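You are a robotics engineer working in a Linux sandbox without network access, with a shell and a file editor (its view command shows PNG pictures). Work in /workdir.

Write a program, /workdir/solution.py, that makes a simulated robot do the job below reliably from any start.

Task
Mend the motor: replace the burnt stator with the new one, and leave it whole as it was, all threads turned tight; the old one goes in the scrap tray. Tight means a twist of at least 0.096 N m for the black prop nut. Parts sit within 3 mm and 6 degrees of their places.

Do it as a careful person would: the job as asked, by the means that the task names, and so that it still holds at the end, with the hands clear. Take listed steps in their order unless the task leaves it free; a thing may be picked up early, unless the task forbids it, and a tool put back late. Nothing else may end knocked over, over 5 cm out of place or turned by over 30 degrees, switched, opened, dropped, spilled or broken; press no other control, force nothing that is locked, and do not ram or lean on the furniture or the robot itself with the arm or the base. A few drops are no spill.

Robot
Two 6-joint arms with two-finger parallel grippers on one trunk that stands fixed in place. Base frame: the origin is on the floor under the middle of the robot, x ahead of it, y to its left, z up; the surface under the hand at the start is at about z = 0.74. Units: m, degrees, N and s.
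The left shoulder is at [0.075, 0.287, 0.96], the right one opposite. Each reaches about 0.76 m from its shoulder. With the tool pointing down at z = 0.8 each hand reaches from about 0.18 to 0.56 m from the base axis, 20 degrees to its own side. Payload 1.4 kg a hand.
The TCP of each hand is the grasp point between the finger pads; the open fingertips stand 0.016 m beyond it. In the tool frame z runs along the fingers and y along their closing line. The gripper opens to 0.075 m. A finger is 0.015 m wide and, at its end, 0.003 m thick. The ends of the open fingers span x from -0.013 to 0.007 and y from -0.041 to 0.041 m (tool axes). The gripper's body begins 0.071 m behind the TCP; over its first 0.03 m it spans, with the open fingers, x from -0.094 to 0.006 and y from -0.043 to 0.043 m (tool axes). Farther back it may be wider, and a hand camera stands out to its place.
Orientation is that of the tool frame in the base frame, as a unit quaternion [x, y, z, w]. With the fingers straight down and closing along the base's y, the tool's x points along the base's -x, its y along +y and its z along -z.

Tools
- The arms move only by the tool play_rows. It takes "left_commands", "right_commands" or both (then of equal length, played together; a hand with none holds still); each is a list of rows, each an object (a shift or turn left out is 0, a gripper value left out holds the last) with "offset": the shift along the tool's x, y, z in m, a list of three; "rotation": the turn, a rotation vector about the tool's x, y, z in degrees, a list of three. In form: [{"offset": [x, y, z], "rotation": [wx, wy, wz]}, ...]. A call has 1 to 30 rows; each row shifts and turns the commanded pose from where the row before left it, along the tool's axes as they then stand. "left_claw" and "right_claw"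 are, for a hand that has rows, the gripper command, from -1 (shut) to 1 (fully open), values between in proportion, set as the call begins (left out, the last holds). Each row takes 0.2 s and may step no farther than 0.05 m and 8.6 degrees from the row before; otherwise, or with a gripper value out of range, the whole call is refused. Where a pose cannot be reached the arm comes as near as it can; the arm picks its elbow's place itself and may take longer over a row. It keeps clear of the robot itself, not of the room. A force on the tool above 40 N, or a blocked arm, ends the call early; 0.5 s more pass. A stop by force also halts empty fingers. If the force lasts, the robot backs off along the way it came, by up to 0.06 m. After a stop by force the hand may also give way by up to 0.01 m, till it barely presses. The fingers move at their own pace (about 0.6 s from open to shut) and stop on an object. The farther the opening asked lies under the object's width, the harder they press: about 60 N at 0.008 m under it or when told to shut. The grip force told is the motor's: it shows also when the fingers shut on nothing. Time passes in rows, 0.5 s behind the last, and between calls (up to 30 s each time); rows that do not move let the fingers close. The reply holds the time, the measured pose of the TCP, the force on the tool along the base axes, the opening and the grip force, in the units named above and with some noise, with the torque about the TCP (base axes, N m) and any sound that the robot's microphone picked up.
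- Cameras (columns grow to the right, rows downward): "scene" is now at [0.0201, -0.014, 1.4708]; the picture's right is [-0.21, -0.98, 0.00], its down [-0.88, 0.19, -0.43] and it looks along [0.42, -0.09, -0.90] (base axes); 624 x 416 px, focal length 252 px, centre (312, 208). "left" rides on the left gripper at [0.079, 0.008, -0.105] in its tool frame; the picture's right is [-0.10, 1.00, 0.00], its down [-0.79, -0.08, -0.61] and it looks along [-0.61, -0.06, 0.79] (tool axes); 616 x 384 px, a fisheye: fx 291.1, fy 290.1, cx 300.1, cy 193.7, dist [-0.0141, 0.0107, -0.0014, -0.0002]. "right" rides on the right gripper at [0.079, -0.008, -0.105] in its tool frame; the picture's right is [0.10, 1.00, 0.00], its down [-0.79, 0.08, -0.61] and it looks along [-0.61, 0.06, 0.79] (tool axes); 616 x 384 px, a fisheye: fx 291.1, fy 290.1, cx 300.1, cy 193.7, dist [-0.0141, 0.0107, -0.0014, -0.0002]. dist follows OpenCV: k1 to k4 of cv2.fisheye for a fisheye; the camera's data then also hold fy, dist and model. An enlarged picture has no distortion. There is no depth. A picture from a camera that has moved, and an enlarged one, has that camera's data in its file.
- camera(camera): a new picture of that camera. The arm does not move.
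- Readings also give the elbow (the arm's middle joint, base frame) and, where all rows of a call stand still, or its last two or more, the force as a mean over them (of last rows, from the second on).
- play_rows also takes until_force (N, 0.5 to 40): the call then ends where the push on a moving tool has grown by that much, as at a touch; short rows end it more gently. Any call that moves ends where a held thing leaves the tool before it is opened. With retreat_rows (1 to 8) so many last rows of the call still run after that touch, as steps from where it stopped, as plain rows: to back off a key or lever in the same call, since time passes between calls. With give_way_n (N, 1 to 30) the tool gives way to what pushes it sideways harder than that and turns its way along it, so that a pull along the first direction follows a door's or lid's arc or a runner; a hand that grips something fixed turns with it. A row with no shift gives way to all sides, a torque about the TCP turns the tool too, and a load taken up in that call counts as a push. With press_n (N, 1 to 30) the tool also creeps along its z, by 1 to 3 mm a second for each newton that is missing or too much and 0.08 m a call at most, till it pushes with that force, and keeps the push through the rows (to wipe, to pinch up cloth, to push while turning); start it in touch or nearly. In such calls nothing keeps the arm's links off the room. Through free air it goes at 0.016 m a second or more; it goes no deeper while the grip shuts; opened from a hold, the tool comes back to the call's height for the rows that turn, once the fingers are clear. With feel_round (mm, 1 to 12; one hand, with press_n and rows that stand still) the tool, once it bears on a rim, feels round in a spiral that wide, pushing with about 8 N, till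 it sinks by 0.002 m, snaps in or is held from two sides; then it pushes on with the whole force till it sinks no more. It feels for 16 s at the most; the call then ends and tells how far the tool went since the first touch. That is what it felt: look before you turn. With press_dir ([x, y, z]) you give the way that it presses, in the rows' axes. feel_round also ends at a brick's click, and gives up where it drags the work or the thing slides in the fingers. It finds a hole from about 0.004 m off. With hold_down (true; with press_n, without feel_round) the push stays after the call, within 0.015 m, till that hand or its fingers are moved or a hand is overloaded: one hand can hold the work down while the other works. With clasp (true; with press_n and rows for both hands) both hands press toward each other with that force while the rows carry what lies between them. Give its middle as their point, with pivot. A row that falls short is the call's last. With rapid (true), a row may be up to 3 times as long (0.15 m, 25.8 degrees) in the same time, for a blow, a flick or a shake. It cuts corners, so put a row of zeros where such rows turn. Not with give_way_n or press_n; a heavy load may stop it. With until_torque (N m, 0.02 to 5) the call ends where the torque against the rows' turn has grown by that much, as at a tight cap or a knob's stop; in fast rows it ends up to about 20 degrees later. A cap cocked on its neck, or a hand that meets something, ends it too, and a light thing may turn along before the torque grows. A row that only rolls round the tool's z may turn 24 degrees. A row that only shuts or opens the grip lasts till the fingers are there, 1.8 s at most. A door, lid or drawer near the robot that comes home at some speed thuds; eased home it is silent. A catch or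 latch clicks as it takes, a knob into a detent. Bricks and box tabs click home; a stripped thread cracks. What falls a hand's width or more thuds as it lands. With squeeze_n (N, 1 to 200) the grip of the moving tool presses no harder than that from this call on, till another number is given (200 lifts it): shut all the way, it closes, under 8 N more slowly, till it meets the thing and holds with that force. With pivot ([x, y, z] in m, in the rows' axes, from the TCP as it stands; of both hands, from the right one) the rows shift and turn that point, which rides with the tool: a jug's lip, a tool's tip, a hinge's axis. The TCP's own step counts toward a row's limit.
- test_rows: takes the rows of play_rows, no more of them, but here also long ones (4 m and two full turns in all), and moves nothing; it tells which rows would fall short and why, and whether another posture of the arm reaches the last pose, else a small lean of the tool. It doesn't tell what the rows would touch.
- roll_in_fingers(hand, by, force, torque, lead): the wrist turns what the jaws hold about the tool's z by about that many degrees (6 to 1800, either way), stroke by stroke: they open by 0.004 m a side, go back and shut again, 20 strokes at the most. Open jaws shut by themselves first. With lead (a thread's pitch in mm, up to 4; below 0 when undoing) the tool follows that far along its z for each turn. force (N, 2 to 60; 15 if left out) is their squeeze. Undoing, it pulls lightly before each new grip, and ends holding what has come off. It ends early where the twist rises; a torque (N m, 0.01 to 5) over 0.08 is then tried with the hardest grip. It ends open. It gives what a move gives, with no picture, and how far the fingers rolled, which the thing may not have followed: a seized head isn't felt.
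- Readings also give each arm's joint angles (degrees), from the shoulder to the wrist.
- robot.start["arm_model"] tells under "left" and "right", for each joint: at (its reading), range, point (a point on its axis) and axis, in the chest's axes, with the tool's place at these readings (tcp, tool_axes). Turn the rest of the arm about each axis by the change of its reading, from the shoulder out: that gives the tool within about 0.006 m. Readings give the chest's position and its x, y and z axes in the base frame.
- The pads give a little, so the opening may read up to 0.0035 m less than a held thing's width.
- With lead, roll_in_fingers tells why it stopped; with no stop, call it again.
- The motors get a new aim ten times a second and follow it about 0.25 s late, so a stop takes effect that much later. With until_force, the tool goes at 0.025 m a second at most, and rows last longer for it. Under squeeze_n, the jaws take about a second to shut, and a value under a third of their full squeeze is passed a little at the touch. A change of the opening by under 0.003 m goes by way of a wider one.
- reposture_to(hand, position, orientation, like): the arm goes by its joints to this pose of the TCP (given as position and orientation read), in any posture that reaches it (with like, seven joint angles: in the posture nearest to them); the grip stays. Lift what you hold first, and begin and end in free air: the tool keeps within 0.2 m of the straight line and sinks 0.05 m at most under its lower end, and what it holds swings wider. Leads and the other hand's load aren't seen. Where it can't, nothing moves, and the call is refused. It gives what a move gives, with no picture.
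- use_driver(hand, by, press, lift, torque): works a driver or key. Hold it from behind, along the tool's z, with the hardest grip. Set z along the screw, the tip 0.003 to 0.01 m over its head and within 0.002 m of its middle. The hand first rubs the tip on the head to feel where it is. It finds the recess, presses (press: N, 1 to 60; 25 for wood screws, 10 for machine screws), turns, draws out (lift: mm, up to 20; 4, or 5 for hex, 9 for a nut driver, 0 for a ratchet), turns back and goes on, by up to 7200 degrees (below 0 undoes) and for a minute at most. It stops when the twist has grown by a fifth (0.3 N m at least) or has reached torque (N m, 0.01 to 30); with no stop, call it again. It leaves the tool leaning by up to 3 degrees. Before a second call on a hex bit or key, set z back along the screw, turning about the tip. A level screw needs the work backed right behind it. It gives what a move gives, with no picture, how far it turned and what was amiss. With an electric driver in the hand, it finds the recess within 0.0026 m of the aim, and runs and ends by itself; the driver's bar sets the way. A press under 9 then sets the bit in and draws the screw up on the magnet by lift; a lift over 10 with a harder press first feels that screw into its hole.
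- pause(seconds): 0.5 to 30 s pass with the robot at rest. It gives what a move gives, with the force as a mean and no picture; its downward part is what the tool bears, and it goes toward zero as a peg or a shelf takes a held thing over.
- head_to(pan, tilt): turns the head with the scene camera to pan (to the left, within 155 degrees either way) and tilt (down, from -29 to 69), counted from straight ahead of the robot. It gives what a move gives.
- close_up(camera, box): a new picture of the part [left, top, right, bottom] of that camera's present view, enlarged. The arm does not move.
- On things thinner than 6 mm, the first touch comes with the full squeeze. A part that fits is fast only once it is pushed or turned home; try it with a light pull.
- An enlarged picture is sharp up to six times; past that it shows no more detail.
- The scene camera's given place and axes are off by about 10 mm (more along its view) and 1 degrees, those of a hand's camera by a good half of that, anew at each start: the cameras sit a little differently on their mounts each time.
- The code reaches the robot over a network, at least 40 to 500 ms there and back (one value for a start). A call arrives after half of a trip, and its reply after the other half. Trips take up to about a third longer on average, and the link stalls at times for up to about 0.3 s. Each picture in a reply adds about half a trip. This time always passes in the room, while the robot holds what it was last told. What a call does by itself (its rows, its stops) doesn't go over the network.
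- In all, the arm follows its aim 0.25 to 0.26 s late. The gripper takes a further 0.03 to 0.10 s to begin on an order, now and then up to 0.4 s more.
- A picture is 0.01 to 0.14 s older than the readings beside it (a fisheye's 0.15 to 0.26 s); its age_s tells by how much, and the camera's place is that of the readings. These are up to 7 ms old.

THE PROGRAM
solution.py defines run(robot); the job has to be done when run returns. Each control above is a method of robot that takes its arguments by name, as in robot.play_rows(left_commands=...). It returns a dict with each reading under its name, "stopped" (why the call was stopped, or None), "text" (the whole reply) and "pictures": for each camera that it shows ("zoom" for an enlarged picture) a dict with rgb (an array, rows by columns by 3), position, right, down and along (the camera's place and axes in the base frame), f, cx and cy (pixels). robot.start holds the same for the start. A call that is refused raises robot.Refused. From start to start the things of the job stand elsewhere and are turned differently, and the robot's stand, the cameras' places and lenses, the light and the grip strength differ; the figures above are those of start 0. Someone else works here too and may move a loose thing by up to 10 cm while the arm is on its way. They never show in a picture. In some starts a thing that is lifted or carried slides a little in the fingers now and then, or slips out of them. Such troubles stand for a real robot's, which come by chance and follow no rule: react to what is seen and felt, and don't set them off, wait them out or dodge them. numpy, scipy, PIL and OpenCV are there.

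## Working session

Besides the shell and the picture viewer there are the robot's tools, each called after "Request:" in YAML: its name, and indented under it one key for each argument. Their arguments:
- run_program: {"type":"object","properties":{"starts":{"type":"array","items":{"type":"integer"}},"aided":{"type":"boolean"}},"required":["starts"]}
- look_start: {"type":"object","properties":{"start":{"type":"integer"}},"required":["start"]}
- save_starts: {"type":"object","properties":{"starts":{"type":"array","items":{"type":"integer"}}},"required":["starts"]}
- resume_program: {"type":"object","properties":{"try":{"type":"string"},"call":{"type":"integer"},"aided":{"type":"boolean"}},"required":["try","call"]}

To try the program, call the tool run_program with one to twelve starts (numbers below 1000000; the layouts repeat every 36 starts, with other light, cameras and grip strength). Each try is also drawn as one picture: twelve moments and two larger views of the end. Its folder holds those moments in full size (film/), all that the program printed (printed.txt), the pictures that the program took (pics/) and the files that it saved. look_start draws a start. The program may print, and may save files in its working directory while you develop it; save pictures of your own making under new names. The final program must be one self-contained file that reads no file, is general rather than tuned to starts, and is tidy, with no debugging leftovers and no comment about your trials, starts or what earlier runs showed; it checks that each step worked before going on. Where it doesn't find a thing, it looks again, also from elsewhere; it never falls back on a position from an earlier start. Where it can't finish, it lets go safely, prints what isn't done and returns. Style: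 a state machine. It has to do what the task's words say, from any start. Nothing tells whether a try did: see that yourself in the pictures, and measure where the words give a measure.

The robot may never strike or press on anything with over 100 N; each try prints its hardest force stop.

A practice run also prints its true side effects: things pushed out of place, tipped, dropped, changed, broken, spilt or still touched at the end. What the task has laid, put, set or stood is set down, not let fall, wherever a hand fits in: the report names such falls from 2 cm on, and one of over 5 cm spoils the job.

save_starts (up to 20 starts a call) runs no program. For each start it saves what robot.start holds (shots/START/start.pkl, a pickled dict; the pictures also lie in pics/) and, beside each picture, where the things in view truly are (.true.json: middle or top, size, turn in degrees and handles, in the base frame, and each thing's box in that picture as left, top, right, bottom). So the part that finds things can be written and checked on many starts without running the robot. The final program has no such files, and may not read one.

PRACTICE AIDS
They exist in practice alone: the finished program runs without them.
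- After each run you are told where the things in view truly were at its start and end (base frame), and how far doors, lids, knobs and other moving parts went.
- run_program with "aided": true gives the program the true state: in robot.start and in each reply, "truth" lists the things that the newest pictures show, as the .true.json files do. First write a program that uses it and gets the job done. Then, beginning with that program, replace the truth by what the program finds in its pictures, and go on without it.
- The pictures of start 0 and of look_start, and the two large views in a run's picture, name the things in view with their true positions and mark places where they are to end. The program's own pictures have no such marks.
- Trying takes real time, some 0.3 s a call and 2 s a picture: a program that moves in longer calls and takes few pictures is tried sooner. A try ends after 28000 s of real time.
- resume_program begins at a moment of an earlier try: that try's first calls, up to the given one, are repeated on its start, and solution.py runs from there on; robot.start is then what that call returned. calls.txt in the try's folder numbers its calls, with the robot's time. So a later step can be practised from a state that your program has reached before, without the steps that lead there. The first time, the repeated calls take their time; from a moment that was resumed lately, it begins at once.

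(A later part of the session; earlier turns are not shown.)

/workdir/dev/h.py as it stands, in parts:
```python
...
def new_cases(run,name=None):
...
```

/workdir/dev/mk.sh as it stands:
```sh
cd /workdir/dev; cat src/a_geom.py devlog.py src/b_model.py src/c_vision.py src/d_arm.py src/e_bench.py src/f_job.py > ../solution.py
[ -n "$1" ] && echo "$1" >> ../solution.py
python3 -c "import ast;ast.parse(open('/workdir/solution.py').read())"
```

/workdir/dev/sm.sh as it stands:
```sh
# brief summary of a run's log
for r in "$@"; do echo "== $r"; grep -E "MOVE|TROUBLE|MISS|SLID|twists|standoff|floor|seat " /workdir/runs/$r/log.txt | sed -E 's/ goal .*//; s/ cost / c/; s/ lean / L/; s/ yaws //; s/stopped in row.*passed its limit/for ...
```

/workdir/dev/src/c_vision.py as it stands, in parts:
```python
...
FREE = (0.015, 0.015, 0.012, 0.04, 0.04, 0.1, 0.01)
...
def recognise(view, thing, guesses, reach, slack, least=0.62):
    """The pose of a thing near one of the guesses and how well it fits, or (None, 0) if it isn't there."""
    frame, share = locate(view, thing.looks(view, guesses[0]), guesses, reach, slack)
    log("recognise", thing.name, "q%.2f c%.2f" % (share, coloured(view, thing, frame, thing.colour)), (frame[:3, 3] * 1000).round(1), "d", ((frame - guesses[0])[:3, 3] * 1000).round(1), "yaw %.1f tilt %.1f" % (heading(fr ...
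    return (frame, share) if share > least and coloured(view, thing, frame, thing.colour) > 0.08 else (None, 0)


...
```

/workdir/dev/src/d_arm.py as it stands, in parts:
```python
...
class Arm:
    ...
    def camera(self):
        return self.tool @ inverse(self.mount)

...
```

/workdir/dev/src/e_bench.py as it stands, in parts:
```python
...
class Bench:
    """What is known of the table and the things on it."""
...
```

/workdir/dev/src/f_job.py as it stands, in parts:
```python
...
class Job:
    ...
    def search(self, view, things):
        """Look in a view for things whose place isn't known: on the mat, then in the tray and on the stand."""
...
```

```bash
cd /workdir/dev && cat src/d_arm.py src/e_bench.py
```

```text
# ---------------------------------------------------------------- the arms

class Trouble(Exception):
    """A step did not work."""


JOINT_RANGE = np.array([(-148, 173), (-88, 118), (2, 175), (-88, 88), (2, 178), (-118, 118)])
REST_PLACES = {"left": (0.20, 0.24, 1.02), "right": (0.22, -0.40, 1.02)}
TRAVEL_HEIGHT = TABLE + 0.155
FULL_SQUEEZE = 200


def swung(tool, rotation):
    """A tool pose turned about its pads."""
    pads = (tool @ PAD)[:3, 3]
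    return pose(pads, rotation) @ pose(-pads) @ tool


def trunk_gap(aim):
    """How far the hand keeps in front of the trunk."""
    x, _, z = carried(aim, HAND).T
    return x[(TRUNK_SPAN[0] < z) & (z < TRUNK_SPAN[1])].min(initial=1.0) - TRUNK_FRONT


def between(start, end, step, degrees):
    """Tool poses from start to end, a row apart, that keep the pads on a straight line."""
    first, last = (np.r_[(tool @ PAD)[:3, 3], Rotation.from_matrix(tool[:3, :3] @ DOWN).as_euler("ZYX")]
                   for tool in (start, end))
    way = last - first
    count = int(max(np.linalg.norm(way[:3]) / step, np.degrees(np.abs(way[3:]).sum()) / degrees)) + 1
    return [pose(at[:3], Rotation.from_euler("ZYX", at[3:]).as_matrix() @ DOWN) @ inverse(PAD)
            for at in np.linspace(first, last, count + 1)[1:]]


class Arm:
    """One arm with its gripper and camera.

    read and aim are the tool's pose as the motors tell it and as it is commanded; tool is its true
    pose, as far as the camera has shown it. hold is the tool's pose in the frame of the held thing.
    shunned holds the poses at which something went wrong.
    """

    def __init__(self, robot, readings, side):
        self.robot, self.readings, self.side = robot, readings, side
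        self.sign = 1 if side == "right" else -1
        self.shoulder = pose((0.06, -0.3 * self.sign, 0.96))
        self.lens = robot.start["pictures"][side]
        self.mount = inverse(camera_pose(self.lens)) @ self.read
        self.shift, self.twist = np.zeros(3), np.eye(3)
        self.aim = self.read
        self.held = self.hold = self.green = None
        self.shunned = []
        self.calibrated = self.resting = self.shut = self.snapped = False

    def reading(self, name):
        return self.readings[f"{self.side}_{name}"]

    @property
    def read(self):
        return pose(self.reading("position"), Rotation.from_quat(self.reading("orientation")).as_matrix())

    @property
    def tool(self):
        return pose(self.read[:3, 3] + self.shift, self.twist @ self.read[:3, :3])

    @property
    def camera(self):
        return self.tool @ inverse(self.mount)

    @property
    def load(self):
        """The frame of the held thing."""
        return self.tool @ inverse(self.hold)

    @property
    def tips(self):
        """The height of the fingertips."""
        return carried(self.tool, np.vstack(both_fingers(FINGER, self.width)))[:, 2].min()

    @property
    def width(self):
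        return self.reading("gripper_width")

    @property
    def push(self):
        return self.reading("mean force")[2]

    @property
    def torque(self):
        return self.reading("wrist_torque")[2]

    def as_read(self, tool):
        return pose(tool[:3, 3] - self.shift, self.twist.T @ tool[:3, :3])

    def learn(self, tool):
        """Take note of where the tool truly is now."""
        self.shift, self.twist = tool[:3, 3] - self.read[:3, 3], tool[:3, :3] @ self.read[:3, :3].T

    # ---- reach

    def posture(self, aim):
        """The wrist's roll at a pose, the degrees left to the nearest joint limit, and the length to spare."""
        wrist = carried(aim, (-0.044, 0, -0.1663)) - self.shoulder[:3, 3]
        swing = np.degrees(np.arctan2(wrist[1], wrist[0]))
        local = rot("z", -swing) @ aim[:3, :3] @ DOWN
        pitch = np.arctan2(local[0, 2], local[2, 2])
        sway, roll = -np.arcsin(local[1, 2]), np.arctan2(local[1, 0], local[1, 1])
        out, up = np.hypot(*wrist[:2]) + 0.074 * np.sin(pitch) - 0.02, wrist[2] + 0.074 * np.cos(pitch)
        upper, fore, span = 0.264, 0.25224, np.hypot(out, up)
        bend = np.arccos(np.clip((span ** 2 - upper ** 2 - fore ** 2) / (2 * upper * fore), -1, 1))
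        lift = np.arctan2(out, up) - np.arctan2(fore * np.sin(bend), upper + fore * np.cos(bend))
        lift, elbow, pitch, sway, roll = np.degrees([lift, bend + 0.2402, pitch, sway, roll])
        angles = np.array([self.sign * swing, lift, elbow, pitch - lift - elbow + 180, 90 - self.sign * sway, roll])
        return roll, np.minimum(angles - JOINT_RANGE[:, 0], JOINT_RANGE[:, 1] - angles).min(), upper + fore - span

    def strain(self, tool):
        """How awkward a pose is for the arm: 0 at ease, about 1 near its limits, infinite beyond them."""
        aim = self.as_read(tool)
        roll, margin, spare = self.posture(aim)
        if margin < 3 or spare < 0.004 or abs(roll) > 108 or trunk_gap(aim) < 0.003:
            return np.inf
        return max(1 - margin / 15, 0) ** 2 + max(1 - spare / 0.035, 0) ** 2 + 0.3 * (roll / 100) ** 2

    def within_reach(self, aim):
        """The aim, kept off the trunk, and drawn in or with the fingers swung outward till the arm reaches it."""
        inward = unit((self.shoulder - aim)[:3, 3] * (1, 1, 0))
        for way, (draw, swing) in itertools.product(np.arange(0, 0.15, 0.002), ((1, 0), (0, 6), (1, 6))):
            eased = pose(way * draw * inward) @ swung(aim, turn(way * swing * np.cross(UP, inward)))
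            eased[0, 3] -= min(trunk_gap(eased), 0)
            _, margin, spare = self.posture(eased)
            if margin > 1 and spare > 0.002:
                return eased
        return aim

    # ---- moves

    def play(self, waypoints, opening=None, **options):
        """Move the commanded pose through waypoints that are a row apart, and check how it went."""
        aim, rows = self.aim, []
        for waypoint in waypoints:
            change = inverse(aim) @ waypoint
            offset, spin = change[:3, 3].round(4), np.degrees(turn_vector(change[:3, :3])).round(1)
            if np.abs(offset).max() < 0.00015 and np.abs(spin).max() < 0.15:
                offset = spin = np.zeros(3)
            aim = nudged(aim, np.r_[offset, np.radians(spin)])
            rows.append({"offset": offset.tolist(), "rotation": spin.tolist()})
        options[f"{self.side}_commands"] = rows
        if opening is not None:
            options[f"{self.side}_claw"] = float(np.clip(2 * opening / OPENING - 1, -1, 1))
        reply = self.robot.play_rows(**options)
        self.aim, self.shut = aim, self.shut if opening is None else opening == 0
        self.readings.update({f"{self.side}_mean force": reply[f"{self.side}_contact_force"], **reply})
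        self.resting = False
        self.snapped |= "snap" in reply["text"]
        log_call(self, "play", options, reply)  #DEV
        stopped = reply["stopped"] or ("the pose is out of reach" if "out of reach" in reply["text"] else "")
        if stopped:
            self.stay()
        if self.held and self.width < 0.7 * self.held.width:
            lost, self.held = self.held, None
            lost.frame, lost.fallen = levelled(self.load), True
            raise Trouble(f"the {lost.name} is no longer in the fingers")
        if stopped:
            raise Trouble(f"the {self.side} arm stopped: {stopped}")

    def stay(self):
        """Command the very pose that the tool has, since a stop leaves the commanded one in doubt."""
        self.aim = self.read
        try:
            self.readings.update(self.robot.reposture_to(hand=self.side, position=self.reading("position"),
                                                         orientation=self.reading("orientation"),
                                                         like=self.reading("joint angles")))
        except self.robot.Refused as refusal:
            print(f"the {self.side} arm goes on from where it stopped: {refusal}")

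    def drive(self, aims=(), step=0.03, rest=3, wait=0, **options):
        """Wait for some rows, move the commanded pose through aims, and rest for some rows."""
        step_turn = 20 if options.get("rapid") else 8.2
        way = [self.aim] * (1 + wait)
        for aim in aims:
            *passed, last = between(way[-1], aim, step, step_turn)
            for waypoint in [*map(self.within_reach, passed), last]:
                way += between(way[-1], waypoint, 0.045, step_turn + 0.1)
        way += way[-1:] * rest
        for first in range(1, len(way), 30):
            self.play(way[first:first + 30], **options)

    def rise(self, height, **options):
        self.drive([self.within_reach(raised(self.aim, height))], **options)

    def way_up(self, aim):
        """Aims that lead from a pose up to the height at which the hand clears the work."""
        climb = max(TRAVEL_HEIGHT - self.shift[2] - (aim @ PAD)[2, 3], 0)
        top = raised(aim, climb)
        if climb > 0.04:
            top[0, 3] = max(top[0, 3], TRUNK_FRONT + 0.075)
        return [self.within_reach(stage) for stage in (aim, raised(aim, min(climb, 0.04)), top)]

    def travel(self, tool, **options):
        self.drive(self.way_up(self.aim)[1:] + self.way_up(self.as_read(tool))[::-1], **options)

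    def withdraw(self):
        """Bring the hand back beside the trunk, clear of the work and of the head's view."""
        if not self.resting:
            self.drive(self.way_up(self.aim)[1:] + [pose(REST_PLACES[self.side], tool_axes(-20))])
            self.resting = True

    def settle(self, tool, aside=0.001, height=0.001):
        """Bring the tool to a pose near by, adding to the command what the joints' friction holds back."""
        aim = self.as_read(tool)
        if distance(aim, self.read) < 0.003 and abs((aim - self.read)[2, 3]) < 0.007:
            aim = pose((self.aim - self.read)[:3, 3]) @ aim
        for count in range(7):
            error = ((tool - self.tool) @ PAD)[:3, 3]
            level = abs(error[2]) < height
            if level and np.hypot(*error[:2]) < aside and (count or angle(tool, self.tool) < 1.5):
                return
            if count:
                aim = pose(error * (0.6, 0.6, 0 if level else 0.9)) @ aim
            self.drive([aim], step=0.008, rest=2)
            if np.linalg.norm((self.aim - self.read)[:3, 3]) > 0.01:
                self.drive([self.read])
                raise Trouble(f"something is in the way of the {self.side} hand")

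    def probe(self, way, force, step=0.0015, lead=0.0, over=None, free=None):
        """Creep up by way, or down if it is negative; True if that force held the hand back and it eased off.

        The first lead of the way is gone in one move. With over, the tool is kept above that pose.
        free is the push that is read without any touch.
        """
        sign, start = np.sign(way), self.read[2, 3]
        free = self.push if free is None else free
        stride = max(lead, step)
        while sign * (self.read[2, 3] - start) < abs(way):
            height = self.read[2, 3]
            aside = np.zeros(2) if over is None else 0.4 * ((over - self.tool) @ PAD)[:2, 3]
            self.drive([pose((*aside, sign * stride)) @ self.aim], step=0.004, rest=2)
            lag = (self.read - self.aim)[2, 3]
            stuck = sign * (self.read[2, 3] - height) < stride - 0.3 * step
            if sign * (free - self.push) > (force if stuck else force + 3) or abs(lag) > 0.015:
                self.drive([raised(self.aim, lag)], rest=2)
                return True
            stride = step
        return False

    def shut_on(self, thing, squeeze=FULL_SQUEEZE):
        self.drive(rest=2, opening=0, squeeze_n=squeeze)
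        if abs(self.width - thing.width) > 0.0018:
            raise Trouble(f"the fingers shut to {self.width * 1000:.1f} mm, which is not the {thing.name}'s width")

    def take(self, thing):
        """Note that the shut fingers now carry the thing."""
        self.held, self.hold, thing.known = thing, inverse(thing.frame) @ self.tool, False

    def let_go(self):
        if self.held:
            self.held.frame, self.held.known = self.held.rested(self.load), True
            self.held = None
        self.drive(rest=1, opening=self.width + PLAY)

    # ---- the hand's camera

    def look(self, point, radius, with_load=False):
        """An enlarged view of what lies within radius of a point, with the hand and its load hidden."""
        ray = carried(inverse(self.camera), point)
        half = int(np.clip(self.lens["f"] * np.arctan2(radius, np.linalg.norm(ray)), 90, 190))
        middle = unit(ray[:2]) * np.arctan2(np.hypot(*ray[:2]), ray[2]) * self.lens["f"]
        size = np.array(self.lens["rgb"].shape[1::-1])
        middle = np.clip(middle + (self.lens["cx"], self.lens["cy"]), half, size - half).round()
        part = [int(edge) for edge in np.r_[middle - half, middle + half]]
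        view = View(self.robot.close_up(camera=self.side, box=part)["pictures"]["zoom"], self.green)
        view.camera = self.camera
        halves = (np.vstack([FINGER[1:6], FINGER[5] * (1, 0, 1)]), np.vstack([FINGER[[0, 1, 5, 6]], FINGER_ROOT]))
        view.hide(self.tool, [PALM, *(body for half in halves for body in both_fingers(half, self.width))])
        if self.held and not with_load:
            view.hide(self.load, self.held.bodies, 6)
        return view

    def find_fingers(self):
        """Learn how the camera sits on the hand from how the open fingers show in it; True if they did."""
        view = self.look(carried(self.tool, (0, 0, -0.003)), 0.062)

        def drawing(frame):
            for sign, corners in zip((1, -1), both_fingers(FINGER, self.width)):
                sides = np.tile(np.diff(corners, axis=0), (12, 1))
                points = np.tile(corners[:-1], (12, 1)) + np.repeat(np.linspace(0.1, 0.9, 12), 6)[:, None] * sides
                pixels = view.pixels(carried(frame, points))
                along = unit(view.pixels(carried(frame, points + 0.01 * sign * sides)) - pixels)
                yield "dark", points, pixels, along[:, ::-1] * (1, -1)

        guesses = [pose((0, 0, depth)) @ self.mount for depth in np.linspace(-0.016, 0.016, 7)]
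        frame, share = max((fit(view, guess, drawing, MOUNTED, (10, 5, 3, 2), shift)
                            for guess in guesses for _, shift in best_shifts(view, drawing(guess), 40, 1)),
                           key=lambda result: result[1])
        log("fingers", self.side, round(share, 2), (frame - self.mount)[:3, 3] * 1000); fit(view, frame, drawing, [1e-6] * 7, (2,)); show(view, "fingers")  #DEV
        if share > 0.8:
            self.mount = frame
        return share > 0.8


# ---------------------------------------------------------------- the bench, and plans for moving things on it

# To move a thing: the arm takes it with the tool at hold in the thing's frame, and brings it to goal.
Move = namedtuple("Move", "cost arm thing hold goal")
# A thing may be put on frame, turned by any of the spins and tipped by tip.
< truncated lines 308-309 >
...e)
LEANS = (-46, -40, -30, -20, -10, 0, 5, 10, 15, 20, 25, 30, 35, 40, 43, 46, 49, 52, 90)
TIPPING_LEANS = {90: (-46, 52), 180: (-40, 43)}
REGRIP_COST, MOST_COST = 1.5, 30


def nearness(gaps, least, ample):
    """The cost of gaps: none where they are ample, 1 where they are least, and rising steeply under that."""
    return np.sum(np.maximum((ample - gaps) / (ample - least), 0) ** 2 + 10 * np.maximum(1 - gaps / least, 0) ** 2)


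def gaps_to(boxes, points):
    """How far each box, whose sides lie along the axes, is from the nearest of some points."""
    low, high = np.min(boxes, axis=1, keepdims=True), np.max(boxes, axis=1, keepdims=True)
    return np.linalg.norm(np.clip(points, low, high) - points, axis=2).min(axis=1, initial=1.0)


def covered(placings):
    """The table's cells under some things, each given with its frame."""
    cells = np.zeros(FIELD.shape[:2], np.uint8)
    for thing, frame in placings:
        cv2.fillConvexPoly(cells, cv2.convexHull(np.int32(cell_of(carried(frame, thing.points)).round())), 1)
    return cells


class Bench:
    """What is known of the table and the things on it."""

    def __init__(self):
        self.stand = Thing("motor stand", BASE, "blue", (130, 100, 16), period=180)
        self.stand.points = np.vstack([self.stand.points, lattice((0.04, 0.04, 0.046), True),
                                       np.linspace(0, SHAFT_TOP, 24)[:, None] * UP])
        self.tray = Thing("scrap tray", TRAY, "yellow", (96, 96, 24), period=90)
        self.tray.points = self.tray.points[np.abs(self.tray.points[:, :2]).max(axis=1) > 0.044]
        stator = dict(size=(35, 35, 15), period=30, seat=46, width=33.8, foot=0.5, gates=(116, 67.5))
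        self.burnt = Thing("burnt stator", BURNT_STATOR, "black", **stator)
        self.new = Thing("new stator", NEW_STATOR, "orange", **stator)
        self.bell = Thing("bell", BELL, "grey", (42, 42, 22), period=60, seat=54, width=40.7, foot=1.5, gates=(102,),
                          underside=BELL_UNDERSIDE)
        self.propeller = Thing("propeller", PROPELLER, "grey", (230, 25, 10), period=180, seat=76, width=20.7)
        self.collar = Thing("collar", COLLAR, "orange", (19, 19, 9), seat=86, width=17.5, foot=1.5)
        self.nut = Thing("prop nut", NUT, "black", (24, 24, 12), seat=95, width=22.7, foot=1, underside=NUT_UNDERSIDE)
        self.spinner = Thing("spinner", SPINNER, "red", (18, 18, 20), seat=108, width=16.8)
        outer = [self.bell, self.propeller, self.collar, self.nut, self.spinner]
        self.stack, self.mended = [self.burnt, *outer], [self.new, *outer]
        # Things that are easily told apart come first, so that they aren't taken for the others.
        self.things = [self.stand, self.tray, self.spinner, self.new, self.collar, self.propeller, self.bell,
                       self.burnt, self.nut]
        for part in self.stack:
            part.known = True
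        self.mat = np.zeros(FIELD.shape[:2], np.uint8)
        self.walls, self.wall_gaps, self.shunned = np.zeros((0, 3)), np.ones(FIELD.shape[:2]), []

    @property
    def known(self):
        return [thing for thing in self.things if thing.known]

    @property
    def scrapped(self):
        return self.burnt.known and self.burnt not in self.stack and self.in_tray(self.burnt.frame)

    def found(self, thing, frame):
        """Note where a thing stands now, turned no more than its looks demand; what it bears has gone along."""
        back = heading(inverse(frame) @ thing.frame)
        frame = turned(frame, back - wrapped(back, thing.period) if thing.period else back)
        borne = self.stack if thing is self.stand else [self.burnt] if thing is self.tray and self.scrapped else []
        for part in borne:
            part.frame = frame @ inverse(thing.frame) @ part.frame
        thing.frame, thing.known = thing.rested(frame), True

    def seat(self, part):
        return raised(self.stand.frame, part.seat)

    def standoff(self, part):
        """How far a part on the shaft stands above its seat."""
        return part.frame[2, 3] - TABLE - part.seat

    def sits_well(self, part):
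        """Whether a part on the shaft is turned as it was and, unless others lie on it, is down on its seat."""
        askew = wrapped(heading(inverse(self.seat(part)) @ part.frame), part.period) if part.period else 0
        most = THREAD_LENGTH + 0.002 if part is self.nut else 0.0016
        return abs(askew) < 4 and (part is not self.stack[-1] or self.standoff(part) < most)

    def seats(self, thing):
        """A part's seat as it was and, at a cost, the turns of it that look the same."""
        return [Place(0, self.seat(thing), [0]),
                Place(0 if thing is self.new else 1, self.seat(thing), range(0, 360, thing.period or 30))]

    def tray_places(self):
        return [Place(20 * np.linalg.norm(spot), self.tray.frame @ pose(spot + TRAY_FLOOR * UP), range(0, 360, 15))
                for spot in box((-8, 0, 8), (-8, 0, 8), (0,))]

    def spots_on(self, ground):
        """Frames near which a small part may lie in the tray or on the stand's plate."""
        spots = [TRAY_FLOOR * UP] if ground is self.tray else box((-40, 40), (-25, 25), (16,))
        return [ground.frame @ pose(spot) for spot in spots]

    def on_shaft(self, frame):
        return distance(frame, self.stand.frame) < 0.01

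    def in_tray(self, frame):
        return np.abs((inverse(self.tray.frame) @ frame)[:2, 3]).max() < 0.03

    def pieces_above(self, thing):
        """The pieces of the motor above one of its things, from the top down, in that thing's frame."""
        start = self.stack[-1].frame[2, 3] + self.stack[-1].size[2] - TABLE if self.stack else self.burnt.seat
        pieces = placed(self.stand.frame, bare_shaft(start))
        for part in itertools.takewhile(lambda part: part is not thing, reversed(self.stack)):
            pieces += placed(part.frame, unmarked(part.pieces) if part is self.propeller else part.pieces)
        return placed(inverse(thing.frame), pieces)

    # ---- the table

    def chart(self, view):
        """Note where a view from the head shows the mat, and what stands up behind it."""
        for thing in self.known:
            view.hide(thing.frame, [thing.points])
        green = np.uint8(from_above(view, view.map("mat")) > 0.9)
        green = cv2.morphologyEx(green, cv2.MORPH_OPEN, disc(0.008))
        under = cv2.dilate(covered((thing, thing.frame) for thing in self.known if thing not in self.stack), disc(0.015))
        _, labels, sizes, _ = cv2.connectedComponentsWithStats(green | under)
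        self.mat = green & (labels == 1 + sizes[1:, cv2.CC_STAT_AREA].argmax())
        pale = np.uint8(from_above(view, view.map("pale")) > 0.5) & (1 - green)
        pale = cv2.morphologyEx(pale, cv2.MORPH_OPEN, disc(0.02))
        away = unit(FIELD[..., :2] - view.camera[:2, 3])
        backed = np.all([sample(pale, cell_of(FIELD[..., :2] + depth * away)) for depth in (0, 0.015, 0.03)], axis=0)
        fronted = np.any([sample(self.mat, cell_of(FIELD[..., :2] - depth * away))
                          for depth in np.arange(0.01, 0.3, 0.01)], axis=0)
        foot = backed & fronted & (cv2.dilate(self.mat, disc(0.012)) > 0)
        self.wall_gaps = cv2.distanceTransform(np.uint8(~foot), cv2.DIST_L2, 5) * CELL
        foot = FIELD[::3, ::3][foot[::3, ::3]]
        self.walls = np.vstack([foot + height * UP for height in np.arange(0.01, 0.3, 0.04)])
        dump("chart", (view.picture, self.mat, foot))  #DEV

    def places(self, thing, arms, tip, taken=()):
        """Places on the bare mat, within the arms' reach, at which to lay a thing that is tipped so far."""
        others = [(other, other.frame) for other in self.known if other is not thing] + list(taken)
        room = cv2.distanceTransform(self.mat & (1 - covered(others)), cv2.DIST_L2, 5) * CELL
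        cost = 2 * np.linalg.norm(FIELD - self.stand.frame[:3, 3], axis=2) + ramp(FIELD[..., 0], 0.29, 0.2)
        cost += ramp(self.wall_gaps, 0.15, 0.05)
        for spot in self.shunned:
            cost += 5 * (np.linalg.norm((FIELD - spot[:3, 3])[..., :2], axis=2) < 0.05)
        for arm in arms:
            cost += (np.maximum(np.linalg.norm((FIELD - arm.shoulder[:3, 3])[..., :2], axis=2) - 0.42, 0) / 0.12) ** 2
        found, spins = [], range(0, 360, 15 if thing.is_round else 180)
        for yaw in [0] if thing.is_round else range(0, 180, 10):
            margin = cv2.erode(room, np.uint8(footprint(thing, yaw)))
            ample = 0.035 if thing.is_round else 0.02
            costs = np.where(margin > 0.006, cost + 2 * ramp(margin, ample, 0) ** 2, np.inf)
            for _ in range(30 if tip else 8 if thing.is_round else 2):
                cell = np.unravel_index(costs.argmin(), costs.shape)
                found.append(Place(costs[cell], pose(FIELD[cell], rot("z", yaw)), spins, tip))
                costs[np.linalg.norm(FIELD - FIELD[cell], axis=2) < 0.03] = np.inf
        return [way for place in found for way in self.ways_on(thing, arms, place)] if tip > 45 else found

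    def ways_on(self, thing, arms, place):
        """Each turn of a place for a tipped part, with the cost of the grip that will tip it further."""
        efforts = [self.efforts(arm, thing, place.frame) for arm in arms]
        for spin in place.spins:
            frame = thing.rested(turned(place.frame, spin) @ thing.lie(place.tip))
            grip = min(effort(frame @ hold) for effort in efforts for lean in TIPPING_LEANS[tip_of(frame)]
                       for hold in thing.holds(tip_of(frame), lean))
            yield place._replace(cost=place.cost + min(grip, MOST_COST / 2), spins=[spin])

    def righting_places(self, thing, arm):
        """Places at which a fallen part lies a quarter turn nearer to upright."""
        tip = tip_of(thing.frame)
        # A part sinks the last few degrees by itself, but the bell stays on its edge only if it is set square.
        return self.places(thing, [arm], tip - (90 if thing is self.bell and tip == 180 else 82))

    # ---- plans

    def efforts(self, arm, thing, place):
        """A function that tells how hard it is for an arm to have a thing at a place, from the tool's pose."""
        points = np.vstack([self.walls, TRUNK + arm.shift,
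                            *(carried(other.frame, other.points) for other in self.known if other is not thing)])
        away = np.linalg.norm(points[:, :2] - place[:2, 3], axis=1)
        points = points[(away < 0.2) & (away >= (0.025 if self.on_shaft(place) else 0))]
        lift = TABLE + SHAFT_TOP + 0.012 - place[2, 3] if self.on_shaft(place) else thing.height(place) + 0.018
        fingers = [room for one in FINGER_ROOM for room in both_fingers(one, thing.width + PLAY)]
        sight_line = np.linspace(inverse(arm.mount)[:3, 3], PAD[:3, 3], 8)[1:-1, None]
        known = {}

        def crowding(tool):
            near, corners = carried(inverse(tool), points), carried(tool, np.vstack(BODY_ROOM))
            near = near[np.all(np.abs(near[:, :2]) < (0.125, 0.09), axis=1)]
            return (nearness(gaps_to(fingers, near), 0.003, 0.012) / 2
                    + nearness(gaps_to(BODY_ROOM, near), 0.012, 0.03)
                    + nearness(corners[:, 2].min() - TABLE, 0.006, 0.02)
                    + 0.5 * (gaps_to(sight_line, near).min() < 0.014)
                    + 0.7 * sum(distance(tool, other) < 0.03 and angle(tool, other) < 20 for other in arm.shunned))

        def effort(tool):
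            key = (tool * 1000).round().astype(int).tobytes()
            if key not in known:
                strain = max(arm.strain(tool), arm.strain(raised(tool, lift))) if -42 < lean_of(tool) < 50 else np.inf
                known[key] = strain if strain == np.inf else strain + crowding(tool)
            return known[key]

        return effort

    def easiest(self, arm, thing, frame, places):
        """The easiest move by which an arm brings a thing from a frame to one of the places."""
        if arm.held is thing:
            holds = [(0, arm.hold)]
        else:
            effort = self.efforts(arm, thing, frame)
            steepest = 25 if any(map(self.on_shaft, [frame] + [place.frame for place in places])) else 90
            holds = [hold for lean in LEANS if abs(lean) <= steepest for hold in thing.holds(tip_of(frame), lean)]
            holds = sorted((((lean_of(frame @ hold) / 30) ** 2 + effort(frame @ hold), hold) for hold in holds),
                           key=lambda entry: entry[0])
        best = NO_MOVE
        for place in sorted(places, key=lambda place: place.cost):
            if place.cost + holds[0][0] >= best.cost:
                break
            effort = self.efforts(arm, thing, place.frame)
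            for (hold_cost, hold), spin in itertools.product(holds, place.spins):
                if place.cost + hold_cost + 0.05 >= best.cost:
                    break
                goal = turned(place.frame, spin)
                if place.tip:
                    goal = turned(goal @ thing.lie(place.tip), -np.degrees(np.arctan2(hold[1, 2], hold[0, 2])))
                cost = place.cost + hold_cost + effort(goal @ hold)
                if cost < best.cost:
                    best = Move(cost, arm, thing, hold, goal)
        return best

    def plan_aside(self, arm, thing):
        """How to lay a part of the motor aside, leaving room for the propeller if that is still to come."""
        taken = []
        if self.propeller in self.stack and thing is not self.propeller:
            taken = [(self.propeller, self.plan_aside(arm, self.propeller).goal)]
        return self.easiest(arm, thing, thing.frame, self.places(thing, [arm], tip_of(thing.frame), taken))

    def plan(self, thing, places, takers, givers):
        """The first move that gets a thing to one of the places, at once or by way of a place on the mat."""
        moves = [self.easiest(arm, thing, thing.frame, places) for arm in takers if arm in givers]
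        for taker, giver in itertools.product(takers, givers):
            if min(move.cost for move in moves) > REGRIP_COST + 0.5:
                first = self.easiest(taker, thing, thing.frame, self.places(thing, {taker, giver}, tip_of(thing.frame)))
                if first.arm:
                    second = self.easiest(giver, thing, first.goal, places)
                    moves.append(first._replace(cost=first.cost + REGRIP_COST + second.cost))
        return min(moves, key=lambda move: move.cost)

    def plan_strokes(self, arm):
        """The tool's pose on the nut in the middle of a stroke of the wrist."""
        nut = self.nut
        effort = self.efforts(arm, nut, nut.frame)
        sweep = [turned(nut.frame, yaw) for yaw in np.linspace(-STROKE / 2, STROKE / 2, 4)]
        return min((Move((lean / 20) ** 2 + max(effort(frame @ hold) for frame in sweep), arm, nut, hold, nut.frame)
                    for lean in range(-10, 30, 5) for hold in nut.holds(0, lean)), key=lambda move: move.cost)
```

```bash
cd /workdir && cat > dev/fl.py <<'E'
import glob,re,collections,numpy as np
D=collections.defaultdict(list)
for f in sorted(glob.glob('/workdir/runs/03[2-9]*/log.txt')+glob.glob('/workdir/runs/0[4-9]*/log.txt')):
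    lean=name=state=None
    for l in open(f):
        m=re.search(r'MOVE (.*?) (right|left) cost \S+ lean (\S+)',l)
        if m: name,lean=m.group(1),int(m.group(3))
        m=re.search(r'STATE (\S+)',l)
        if m: state=m.group(1)
        m=re.search(r'\] floor (\S+)',l)
        if m and state=='pick_up': D[lean].append((float(m.group(1)),name[:4],f.split('/')[3][-7:]))
for k in sorted(D):
    v=np.array([x[0] for x in D[k]])
    print(k,len(v),'mean %.1f sd %.1f min %.1f max %.1f'%(v.mean(),v.std(),v.min(),v.max()), D[k][:6] if len(v)<12 else '')
E
python3 dev/fl.py; cd dev; sh sm.sh 034_start29 034_start30 034_start31 034_start32 034_start34 | cut -c1-230
```

```text
-38 1 mean -1.2 sd 0.0 min -1.2 max -1.2 [(-1.2, 'prop', 'start32')]
-30 24 mean 5.0 sd 2.1 min 4.3 max 14.9 
-20 1 mean 16.1 sd 0.0 min 16.1 max 16.1 [(16.1, 'new ', 'start21')]
-10 7 mean 6.4 sd 6.3 min 0.7 max 17.0 [(11.4, 'new ', 'start21'), (17.0, 'new ', 'start24'), (12.0, 'new ', 'start24'), (1.4, 'new ', 'start29'), (0.7, 'coll', 'start29'), (1.2, 'new ', 'start30')]
0 42 mean 1.0 sd 1.2 min -0.8 max 4.9 
5 18 mean 0.9 sd 1.3 min -2.3 max 2.9 
10 18 mean 1.2 sd 0.7 min -0.3 max 2.9 
15 3 mean -0.9 sd 0.9 min -2.0 max 0.3 [(-2.0, 'new ', 'start42'), (-0.9, 'new ', 'start42'), (0.3, 'new ', 'start32')]
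20 5 mean -0.2 sd 0.4 min -0.7 max 0.4 [(-0.5, 'burn', 'start19'), (0.4, 'new ', 'start19'), (-0.3, 'burn', 'start39'), (0.2, 'bell', 'start29'), (-0.7, 'burn', 'start32')]
25 4 mean 0.2 sd 0.5 min -0.2 max 1.0 [(-0.0, 'new ', 'start21'), (0.2, 'new ', 'start23'), (-0.2, 'burn', 'start40'), (1.0, 'prop', 'start32')]
30 1 mean -0.7 sd 0.0 min -0.7 max -0.7 [(-0.7, 'burn', 'start34')]
35 4 mean -0.8 sd 0.9 min -1.7 max 0.6 [(-1.2, 'burn', 'start42'), (0.6, 'burn', 'start42'), (-1.0, 'burn', 'start42'), (-1.7, 'burn', 'start34')]
43 1 mean -0.5 sd 0.0 min -0.5 max -0.5 [(-0.5, 'prop', 'start32')]
== 034_start29

[7] MOVE spinner left c0.63 L-0[-37, 45];
[24] TROUBLE the spinner is no longer in the fingers;
[27] MOVE prop nut left c0.10 L-0[-37, -37]; SLID;
[150] MOVE prop nut left c0.96 L0[24, -120]; floor 1.7;
[168] MOVE collar left c0.94 L-10[23, 45]; floor -1.8;
[202] MOVE propeller left c0.67 L-0[23, -50]; floor 1.6;
[234] MOVE bell left c1.52 L15[-37, -15];
[251] TROUBLE the bell is no longer in the fingers;
[254] MOVE burnt stator left c0.34 L5[-37, -44]; floor -2.8;
[289] MOVE new stator left c3.36 L-10[43, -97]; floor 1.4; seat -0.2; standoff -0.1 yaw -149.8;
[349] MOVE bell left c0.50 L20[-14, -37]; floor 0.2; seat -0.8; standoff -0.1 yaw 0.4;
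[396] MOVE propeller left c0.14 L5[-49, 23]; floor 1.3; seat -0.6; standoff -0.8 yaw -0.2;
[436] MOVE collar left c0.42 L-10[45, 23]; floor 0.7; seat -1.4; standoff 0.1 yaw -0.2; standoff prop yaw -0.1;
[479] MOVE prop nut left c0.24 L-0[-120, 23]; floor -0.1; MISS; seat -0.4; standoff 5.9 yaw 0.2; standoff prop yaw -0.1;
[538] MOVE prop nut left c0.10 L-0[-37, -37]; twists [0.18, 0.53]; standoff prop yaw 0.4;
[657] MOVE spinner left c0.26 L-0[51, -37]; floor 3.1; SLID; seat -1.8; standoff -0.2 yaw 0.0; standoff prop yaw 0.5; standoff prop yaw 0.5;
== 034_start30

[7] MOVE spinner right c0.23 L-0[31, 15];
[24] TROUBLE the spinner is no longer in the fingers;
[27] MOVE prop nut right c0.11 L-0[31, 31];
[129] MOVE prop nut right c0.34 L1[91, -31]; floor -0.7;
[145] MOVE collar right c0.61 L-0[16, 15]; floor -1.1;
[175] MOVE propeller right c0.27 L-0[16, 50]; floor 1.3;
[205] MOVE bell right c0.65 L5[31, 105]; SLID;
[224] TROUBLE the bell is no longer in the fingers;
[227] MOVE burnt stator right c0.67 L15[16, 44]; floor -0.5;
[259] MOVE new stator right c3.02 L-10[-43, 76]; floor 1.2; seat 0.5; standoff -0.3 yaw 89.7;
[315] MOVE bell right c0.19 L-0[105, 31]; floor 0.8; seat -0.1; standoff -0.3 yaw -0.0;
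[352] MOVE propeller right c0.00 L-0[50, 16]; floor 0.1; seat -0.6; standoff -0.7 yaw 0.5;
[390] MOVE collar right c0.03 L-0[15, 16]; floor 1.3; seat -0.9; standoff -0.8 yaw -0.0; standoff prop yaw 0.4;
[434] MOVE prop nut right c0.13 L-0[-44, 76]; floor -0.1; seat 0.2; standoff 6.3 yaw 0.1; standoff prop yaw 0.5;
[472] MOVE prop nut right c0.11 L-0[31, 31]; twists [0.26]; standoff prop yaw 0.1;
[575] MOVE spinner right c0.05 L-0[40, 61]; floor 2.3; SLID; seat -0.9;
[614] TROUBLE the spinner wasn't heard to snap on;
[615] MOVE spinner right c0.41 L9[39, -46]; floor -0.3;
[631] MOVE spinner right c0.11 L-0[-14, 91]; floor 1.0; seat -1.1; standoff -0.0 yaw -0.7; standoff prop yaw 0.1; standoff prop yaw 0.0;
== 034_start31

[7] MOVE spinner right c0.21 L-0[25, 60];
[25] TROUBLE the spinner is no longer in the fingers;
[28] MOVE prop nut right c0.12 L-0[40, 40]; SLID;
[147] MOVE prop nut right c0.32 L-1[102, 61]; floor -1.9;
[165] MOVE collar right c0.37 L-0[40, 60]; floor -0.1;
[197] MOVE propeller right c0.40 L-0[40, -50]; floor 0.5;
[226] MOVE bell right c0.98 L5[25, 0];
[244] TROUBLE the bell is no longer in the fingers;
[247] MOVE burnt stator right c3.36 L5[40, 60]; floor 0.8;
[278] MOVE burnt stator left c0.56 L10[-120, -45];
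[283] MOVE burnt stator left c0.55 L10[-120, -45]; floor 0.5; floor -0.7;
[315] MOVE new stator right c0.00 L-0[64, 40];
[317] TROUBLE the new stator doesn't show where it was;
[321] MOVE new stator left c5.27 L-30[14, 45]; floor 4.5; floor -4.4;
[352] MOVE new stator right c0.21 L-10[45, 70]; floor 1.2; SLID; seat 0.1; standoff -0.2 yaw 30.1;
[403] MOVE bell right c0.16 L10[44, 70]; floor 1.5; seat -0.7; standoff -0.1 yaw -0.3;
[440] MOVE propeller right c0.11 L-0[-50, 40]; floor 0.2; seat -0.8; standoff -1.3 yaw -0.3;
[478] MOVE collar right c0.01 L-0[60, 40]; floor 1.2; seat -3.1; standoff -1.2 yaw 0.0; standoff prop yaw -0.3;
[520] MOVE prop nut right c0.05 L-0[28, 70]; floor 0.8; seat -0.6; standoff 6.1 yaw -0.3; standoff prop yaw -0.4;
[564] MOVE prop nut right c0.11 L-0[40, 40]; twists [0.22, 0.66]; standoff prop yaw -0.2;
[669] MOVE spinner right c0.01 L-0[65, 25]; floor 2.3; seat -1.9; standoff -0.3 yaw 0.2; standoff prop yaw -0.2; standoff prop yaw -0.2;
== 034_start32

[7] MOVE spinner right c0.55 L10[39, 15];
[28] TROUBLE the spinner is no longer in the fingers;
[31] MOVE prop nut right c1.62 L20[9, 9];
[135] MOVE prop nut right c0.31 L21[66, 14];
[139] TROUBLE the prop nut is no longer in the fingers;
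[142] MOVE collar right c0.63 L10[24, 15]; floor -0.7;
[175] MOVE propeller right c0.62 L10[24, 70]; floor -0.7;
[207] MOVE bell right c0.64 L10[39, 45];
[225] TROUBLE the bell is no longer in the fingers;
[228] MOVE burnt stator right c3.25 L10[54, 60]; floor 0.3;
[261] MOVE burnt stator left c0.67 L15[-90, -45];
[266] MOVE burnt stator left c0.74 L20[-90, 0]; floor -0.7; floor -1.5;
[301] MOVE new stator right c0.31 L15[-20, 54]; floor 0.3; seat 0.2; standoff -0.1 yaw 59.6;
[354] MOVE bell right c0.23 L10[46, 39]; floor 0.9; seat -0.5; standoff -0.2 yaw -0.3;
[394] MOVE propeller right c0.28 L10[70, 24]; floor 0.6; seat -0.3; standoff -0.8 yaw 0.3;
[439] MOVE collar right c0.22 L10[31, 39]; floor 1.1; seat -2.2; standoff -1.5 yaw 0.2; standoff prop yaw 0.4;
[485] MOVE prop nut right c0.61 L15[6, 69];
[487] TROUBLE the prop nut doesn't lie the way it seemed to;
[489] MOVE prop nut right c2.93 L43 tip 180>98[-9, -90]; floor -0.5; SLID; floor 0.4;
[522] MOVE prop nut right c2.06 L-38 tip 90>8[90, 30]; floor -1.2; floor -5.0;
[557] MOVE prop nut right c0.71 L25[30, 24]; floor 1.0; seat -0.5; standoff 5.9 yaw -0.4; standoff prop yaw 0.4;
[597] MOVE prop nut right c1.37 L20[8, 8]; twists [0.25, 0.54]; standoff prop yaw 0.6;
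[702] MOVE spinner right c0.20 L10[25, 54]; floor 1.9; seat -1.4; standoff -0.3 yaw -0.0; standoff prop yaw 0.3; standoff prop yaw 0.3;
== 034_start34

[7] MOVE spinner right c0.38 L-0[11, -60];
[26] TROUBLE the spinner is no longer in the fingers;
[29] MOVE prop nut right c0.10 L-0[11, 11];
[147] MOVE prop nut right c0.39 L1[73, -76]; floor 1.8;
[162] MOVE collar right c0.59 L-0[101, 60]; floor -2.1;
[194] MOVE propeller right c0.52 L-0[101, 70]; floor -2.4;
[226] MOVE bell right c0.84 L-0[11, -60];
[245] TROUBLE the bell is no longer in the fingers;
[248] MOVE burnt stator right c3.47 L-0[11, 15]; floor 1.5;
[280] MOVE burnt stator left c1.08 L25[-45, 1];
[285] MOVE burnt stator left c1.16 L30[-45, 1]; floor -0.7;
[307] TROUBLE the burnt stator is no longer in the fingers;
[310] MOVE burnt stator right c2.63 L35[45, 46];
[312] TROUBLE the burnt stator doesn't show where it was;
[314] MOVE burnt stator right c3.33 L35[46, 46]; floor -1.7; SLID; floor -1.9;
[350] MOVE new stator right c0.05 L-0[66, -19]; floor 0.9; seat -0.7; standoff -0.1 yaw -0.4;
[404] MOVE bell right c0.06 L5[-14, 41]; floor 0.3; seat -1.3; standoff -0.2 yaw -0.5;
[450] MOVE propeller right c0.27 L-0[71, 101]; floor -0.4; seat -1.0; standoff -0.9 yaw 0.0;
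[498] MOVE collar right c0.22 L-0[60, 101]; floor 0.9; seat -2.0; standoff -0.5 yaw -0.2; standoff prop yaw 0.2;
[538] MOVE prop nut right c0.22 L-0[-75, 71]; floor -0.8; seat -0.5; standoff 6.0 yaw 0.4; standoff prop yaw 0.2;
[583] MOVE prop nut right c0.09 L-0[12, 12]; twists [0.24, 0.56]; standoff prop yaw -0.5;
[699] MOVE spinner right c0.05 L-0[-59, 11]; floor 3.0; seat -2.2; standoff -0.2 yaw -0.4; standoff prop yaw -0.6; standoff prop yaw -0.5;
```

```bash
cd /workdir/dev && cat h.py; cat devlog.py; cat ed.py; cat x6.py; cat py; grep -E "recognise|floor|hold" ../runs/034_start31/log.txt | awk -F'[][]' '$2>=321 && $2<=352' | cut -c1-140
```

```text
"""offline harness: rebuild the views of a run"""
import sys,os,re,glob,json,pickle,cv2,numpy as np
os.makedirs('/tmp/w',exist_ok=True); os.chdir('/tmp/w')
sys.path.insert(0,'/workdir'); sys.path.insert(0,'/workdir/dev')
import solution as S
from solution import *
from u import tile
def pics(run):
    d='/workdir/runs/'+run
    calls=[int(l.split()[0]) for l in open(d+'/calls.txt') if 'close_up' in l]
    fs=sorted(glob.glob(d+'/pics/*_zoom.png'),key=lambda f:int(os.path.basename(f).split('_')[0]))
    assert len(fs)==len(calls),(len(fs),len(calls))
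    return dict(zip(calls,fs))
def picture(f):
    p=json.load(open(f[:-4]+'.json')); p['rgb']=cv2.imread(f)[...,::-1]; return p
def job_at(run,n):
    fs=[f for f in sorted(glob.glob('/workdir/runs/%s/st/*.pkl'%run))]
    f=min(fs,key=lambda f:abs(int(f[-8:-4])-n)+(999 if f[-8:-4]=='0000' else 0))
    return S.dev_load(f,None)
def old_view(run,n):
    L=open('/workdir/runs/%s/log.txt'%run).read().split('\n')
    last=[l for l in L if re.match(r' \.(\d+) ',l) and int(l.split()[0][1:])<n][-1]
    job=job_at(run,n); arm=job.arms[0 if last.split()[1]=='r' else 1]
    w=float(re.search(r' w ([\d.]+)',last).group(1))/1000
    p=picture(pics(run)[n]); j0=job_at(run,-999) ; j0=S.dev_load('/workdir/runs/%s/st/0000.pkl'%run,None)
    read=camera_pose(p)@j0.arms[job.arms.index(arm)].mount
    tool=pose(read[:3,3]+arm.shift,arm.twist@read[:3,:3])
    v=View(p,arm.green); v.camera=tool@inverse(arm.mount)
    halves = (np.vstack([FINGER[1:6], FINGER[5] * (1, 0, 1)]), np.vstack([FINGER[[0, 1, 5, 6]], FINGER_ROOT]))
    v.hide(tool, [PALM, *(body for half in halves for body in both_fingers(half, w))])
    v.tool=tool; v.w=w
    return v,job
def old_cases(run,name):
    out={}
    for l in open('/workdir/runs/%s/log.txt'%run):
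        m=re.match(r'\[(\d+)\] recognise %s q\S+ c\S+ \[(.*?)\] d \[(.*?)\] yaw (\S+)'%name,l)
        if m and int(m.group(1))>5: out.setdefault(int(m.group(1)),pose((np.fromstring(m.group(2),sep=' '))/1000,rot('z',float(m.group(4)))))
    return out
def drawn(view,text=''):
    im=np.ascontiguousarray((255*(view.rgb/255)**0.6).astype('u1'))
    uv,e,met=view.last[:3]
    for q,m in zip(uv,met): cv2.circle(im,tuple(np.round(np.clip(q,-999,1999)*16).astype(int)),12,(0,255,0) if m else (255,0,255),-1,cv2.LINE_AA,4)
    cv2.putText(im,text,(4,16),0,.55,(255,255,0),1); return im
def crop(im,view,frame,r,size=450):
    p=carried(inverse(view.camera),frame); c=view.pixels(p); h=r*view.f/p[2]
    M=np.array([[size/2/h,0,size/2-c[0]*size/2/h],[0,size/2/h,size/2-c[1]*size/2/h]]); return cv2.warpAffine(im,M,(size,size),flags=cv2.INTER_CUBIC)
def new_cases(run,name=None):
    P=pics(run); f=open('/workdir/runs/%s/cases.pkl'%run,'rb')
    while True:
        try: n,nm,cam,green,hid,guesses,reach,slack,frame=pickle.load(f)
        except EOFError: return
        if name and nm!=name: continue
        def mk(n=n,cam=cam,green=green,hid=hid):
            v=View(picture(P[n]),green); v.camera=cam; v.hidden=cv2.imdecode(hid,0); return v
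        yield n,nm,mk,guesses,reach,slack,frame
def bench_for(stand_frame,stack):
    b=Bench(); T={t.name:t for t in b.things}; b.stand.frame=stand_frame; b.stack=[]
    for nm,fr in stack: T[nm].frame=fr; b.stack.append(T[nm])
    return b

import pickle, os, time
np.set_printoptions(precision=4,suppress=True,linewidth=200)
_N=[0,0]
_LOG=open('log.txt','w',buffering=1)
def log(*a): print('[%d]'%_N[0],*a,file=_LOG)
_STD=('t:','left_','right_','chest','head pan',"right joints allow","left joints allow")
def log_call(arm,control,arguments,reply):
    extra=[l for l in reply['text'].split('\n') if not l.startswith(_STD)]
    a={k:(round(v,3) if isinstance(v,float) else v) for k,v in arguments.items() if 'commands' not in k and k!='hand'}
    n=len(arguments.get(arm.side+'_commands',[]))
    print(' .%d'%_N[0],arm.side[0],n,a or '','t',reply['t'],'p',((arm.tool@PAD)[:3,3]*1000).round(1),'lag',((arm.read-arm.aim)[:3,3]*1000).round(1),np.degrees(turn_vector(arm.read[:3,:3]@arm.aim[:3,:3].T)).round(1),'F',arm.reading('mean force'),'Tz',arm.reading('wrist_torque')[2],'w',round(arm.width*1000,1),arm.reading('gripper_force'),' | '.join(extra),file=_LOG)
_SPY=[]
class Spy:
    def __init__(s,robot): s._r=robot; s.start=robot.start; s.Refused=robot.Refused; s.truth={}; _SPY.append(s); s.note(robot.start)
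    def note(s,r):
        for t in r.get('truth') or []:
            if 'centre' in t and 'arm' not in t['name'] and t['centre'][1]>-.45:
                o=s.truth.get(t['name']); s.truth[t['name']]=t
                if o is None or any(o[k]!=t[k] for k in('centre','yaw','tilt')): log('      TRUTH',t['name'],t['centre'][:2],t['foot_top_z'],'yaw',t['yaw'],'tilt',t['tilt'])
    def __getattr__(s,n):
        def f(**k):
            r=getattr(s._r,n)(**k); _N[0]+=1; s.note(r)
            return r
        return f
def dump(tag,x):
    os.makedirs('dbg',exist_ok=True); pickle.dump(x,open('dbg/%03d_%s.pkl'%(_N[0],tag),'wb'))
def show(view,tag):
    im=view.rgb.astype('u1')
    if hasattr(view,'last'):
        uv,e,met=view.last[:3]
        for q,m in zip(uv,met): cv2.circle(im,tuple(np.round(np.clip(q,-999,1999)*16).astype(int)),12,(0,255,0) if m else (255,0,255),-1,cv2.LINE_AA,4)
    os.makedirs('dbg',exist_ok=True)
    cv2.imwrite('dbg/%03d_%s.jpg'%(_N[0],tag.replace(' ','_')),im[...,::-1])
def dev_truth():
    s=_SPY[0]
    if s.truth: s.camera(camera='scene')
DEV_TROUBLES=1
RESUME=None
import io
class _P(pickle.Pickler):
    def persistent_id(s,o):
        if isinstance(o,Spy): return 'robot'
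        if isinstance(o,type) and globals().get(o.__name__) is o and o.__name__ in('Job','Arm','Bench','Thing','View','Piece','Move','Place'): return o.__name__
def dev_keep(job,state):
    job.dev_state=state.__name__; job.arms[0].readings.pop('pictures',None); os.makedirs('st',exist_ok=True)
    with open('st/%04d.pkl'%_N[0],'wb') as f: _P(f).dump(job)
def dev_load(f,robot):
    class U(pickle.Unpickler):
        def persistent_load(s,n): return robot if n=='robot' else globals()[n]
    return U(open(f,'rb')).load()
def dev_resume(robot):
    job=dev_load('/workdir/runs/%s/st/%04d.pkl'%RESUME,robot); _N[0]=RESUME[1]; job.run()
def dev_case(view,name,guesses,reach,slack,frame):
    with open('cases.pkl','ab') as f: pickle.dump((_N[0],name,view.camera,view.green,cv2.imencode('.png',view.hidden)[1],guesses,reach,slack,frame),f)
def sub(f,a,b):
    f='/workdir/dev/src/'+f; s=open(f).read(); assert s.count(a)==1,(f,a,s.count(a)); open(f,'w').write(s.replace(a,b))
def between(f,a,b,new):
    f='/workdir/dev/src/'+f; s=open(f).read(); assert s.count(a)==1,(f,a,s.count(a)); i=s.index(a); j=s.index(b,i+1) if b else len(s); open(f,'w').write(s[:i]+new+s[j:])
A,B,C,D,E_,F=['%s.py'%n for n in('a_geom','b_model','c_vision','d_arm','e_bench','f_job')]
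DEV_TROUBLES=26
MOST_TROUBLES=25
class XJob(Job):
    dropped=()
    def lay_down(self):
        _,arm,t,_,goal=self.move; b=self.bench
        k=int(abs(b.stand.frame[0,3])*1e5)%3
        if t in [(b.spinner,b.bell),(b.nut,b.collar),(b.spinner,b.nut,b.bell)][k] and t not in self.dropped:
            self.dropped+=(t,)
            arm.travel(raised(goal,0.07)@arm.hold)
            arm.drive([arm.within_reach(swung(arm.aim,turn(arm.aim[:3,1]*-0.75)))])
            arm.drive(rest=1,opening=t.width+.01); arm.drive(rest=4,opening=0)
        return Job.lay_down(self)
def run(robot):
    XJob(Spy(robot)).run()
def dev_keep(job,state): pass
#!/bin/sh
PYTHONPATH=/workdir/dev:$PYTHONPATH exec python3 "$@"
[321] recognise new stator q0.97 c0.37 [189.1 -88.5 735.8] d [-0.9  1.5 -4.2] yaw -16.3 tilt 0.4
[324] recognise new stator q0.88 c0.29 [184.6 -87.3 734.7] d [-5.4  2.5 -5.3] yaw 12.1 tilt 0.4
[328] floor 4.5
[330] recognise new stator q0.69 c0.26 [184.8 -87.5 739.1] d [ 0.2 -0.2 -0.1] yaw 12.6 tilt 0.1
[333] recognise new stator q0.76 c0.28 [184.4 -87.3 762. ] d [ 0.   0.2 -0.1] yaw 12.2 tilt 0.1
[333] hold [ 0.1 -0.   8.2] [ 0.1 29.7  0.2]
[336] recognise new stator q0.68 c0.26 [287.2 -58.  809.3] d [-0. -0. -0.] yaw 44.6 tilt 0.9
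[336] hold [ 0.1 -0.   8.3] [ 0.1 29.7  0.2]
[347] floor -4.4
[350] recognise new stator q0.89 c0.29 [286.4 -58.2 728.6] d [ 0.4  0.6 -7.1] yaw 45.0 tilt 0.5
```

```bash
cd /workdir/dev && sh mk.sh 'DEV_TROUBLES=8' && cat > q1.py <<'E'
from h import *
b=Bench(); T={t.name:t for t in b.things}
for run,ns in (('034_start35',(339,345,349,356)),('034_start31',(324,330,333,336,350))):
    for n,nm,mk,g,reach,slack,frame in new_cases(run):
        if n in ns and nm in T:
            v=mk(); f,q=recognise(v,T[nm],g,reach,FREE,0.3)
            print(run,n,nm,'was',(frame[:3,3]*1000).round(1),'free',(f[:3,3]*1000).round(1),'q%.2f'%q,'dist %.0f'%(1000*np.linalg.norm(v.camera[:3,3]-f[:3,3])))
E
./py q1.py
```

```text
034_start35 339 bell was [ 214.4 -354.   730. ] free [ 214.4 -354.   730. ] q0.97 dist 222
034_start35 345 bell was [ 214.8 -350.4  734.8] free [ 215.  -351.1  730.7] q0.91 dist 157
034_start35 349 bell was [ 214.6 -354.2  730.2] free [ 214.6 -354.2  730.2] q0.96 dist 221
034_start35 356 bell was [ 214.4 -351.3  734.6] free [ 214.6 -351.9  730.2] q0.93 dist 157
034_start31 324 new stator was [184.6 -87.3 734.7] free [184.6 -87.3 734.7] q0.88 dist 201
034_start31 330 new stator was [184.8 -87.5 739.1] free [185.  -87.6 736.7] q0.65 dist 148
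034_start31 333 new stator was [184.4 -87.3 762. ] free [184.6 -87.4 759.7] q0.70 dist 148
034_start31 336 new stator was [287.2 -58.  809.3] free [287.5 -58.  806.8] q0.67 dist 148
034_start31 350 new stator was [286.4 -58.2 728.6] free [286.4 -58.2 728.6] q0.89 dist 181
```

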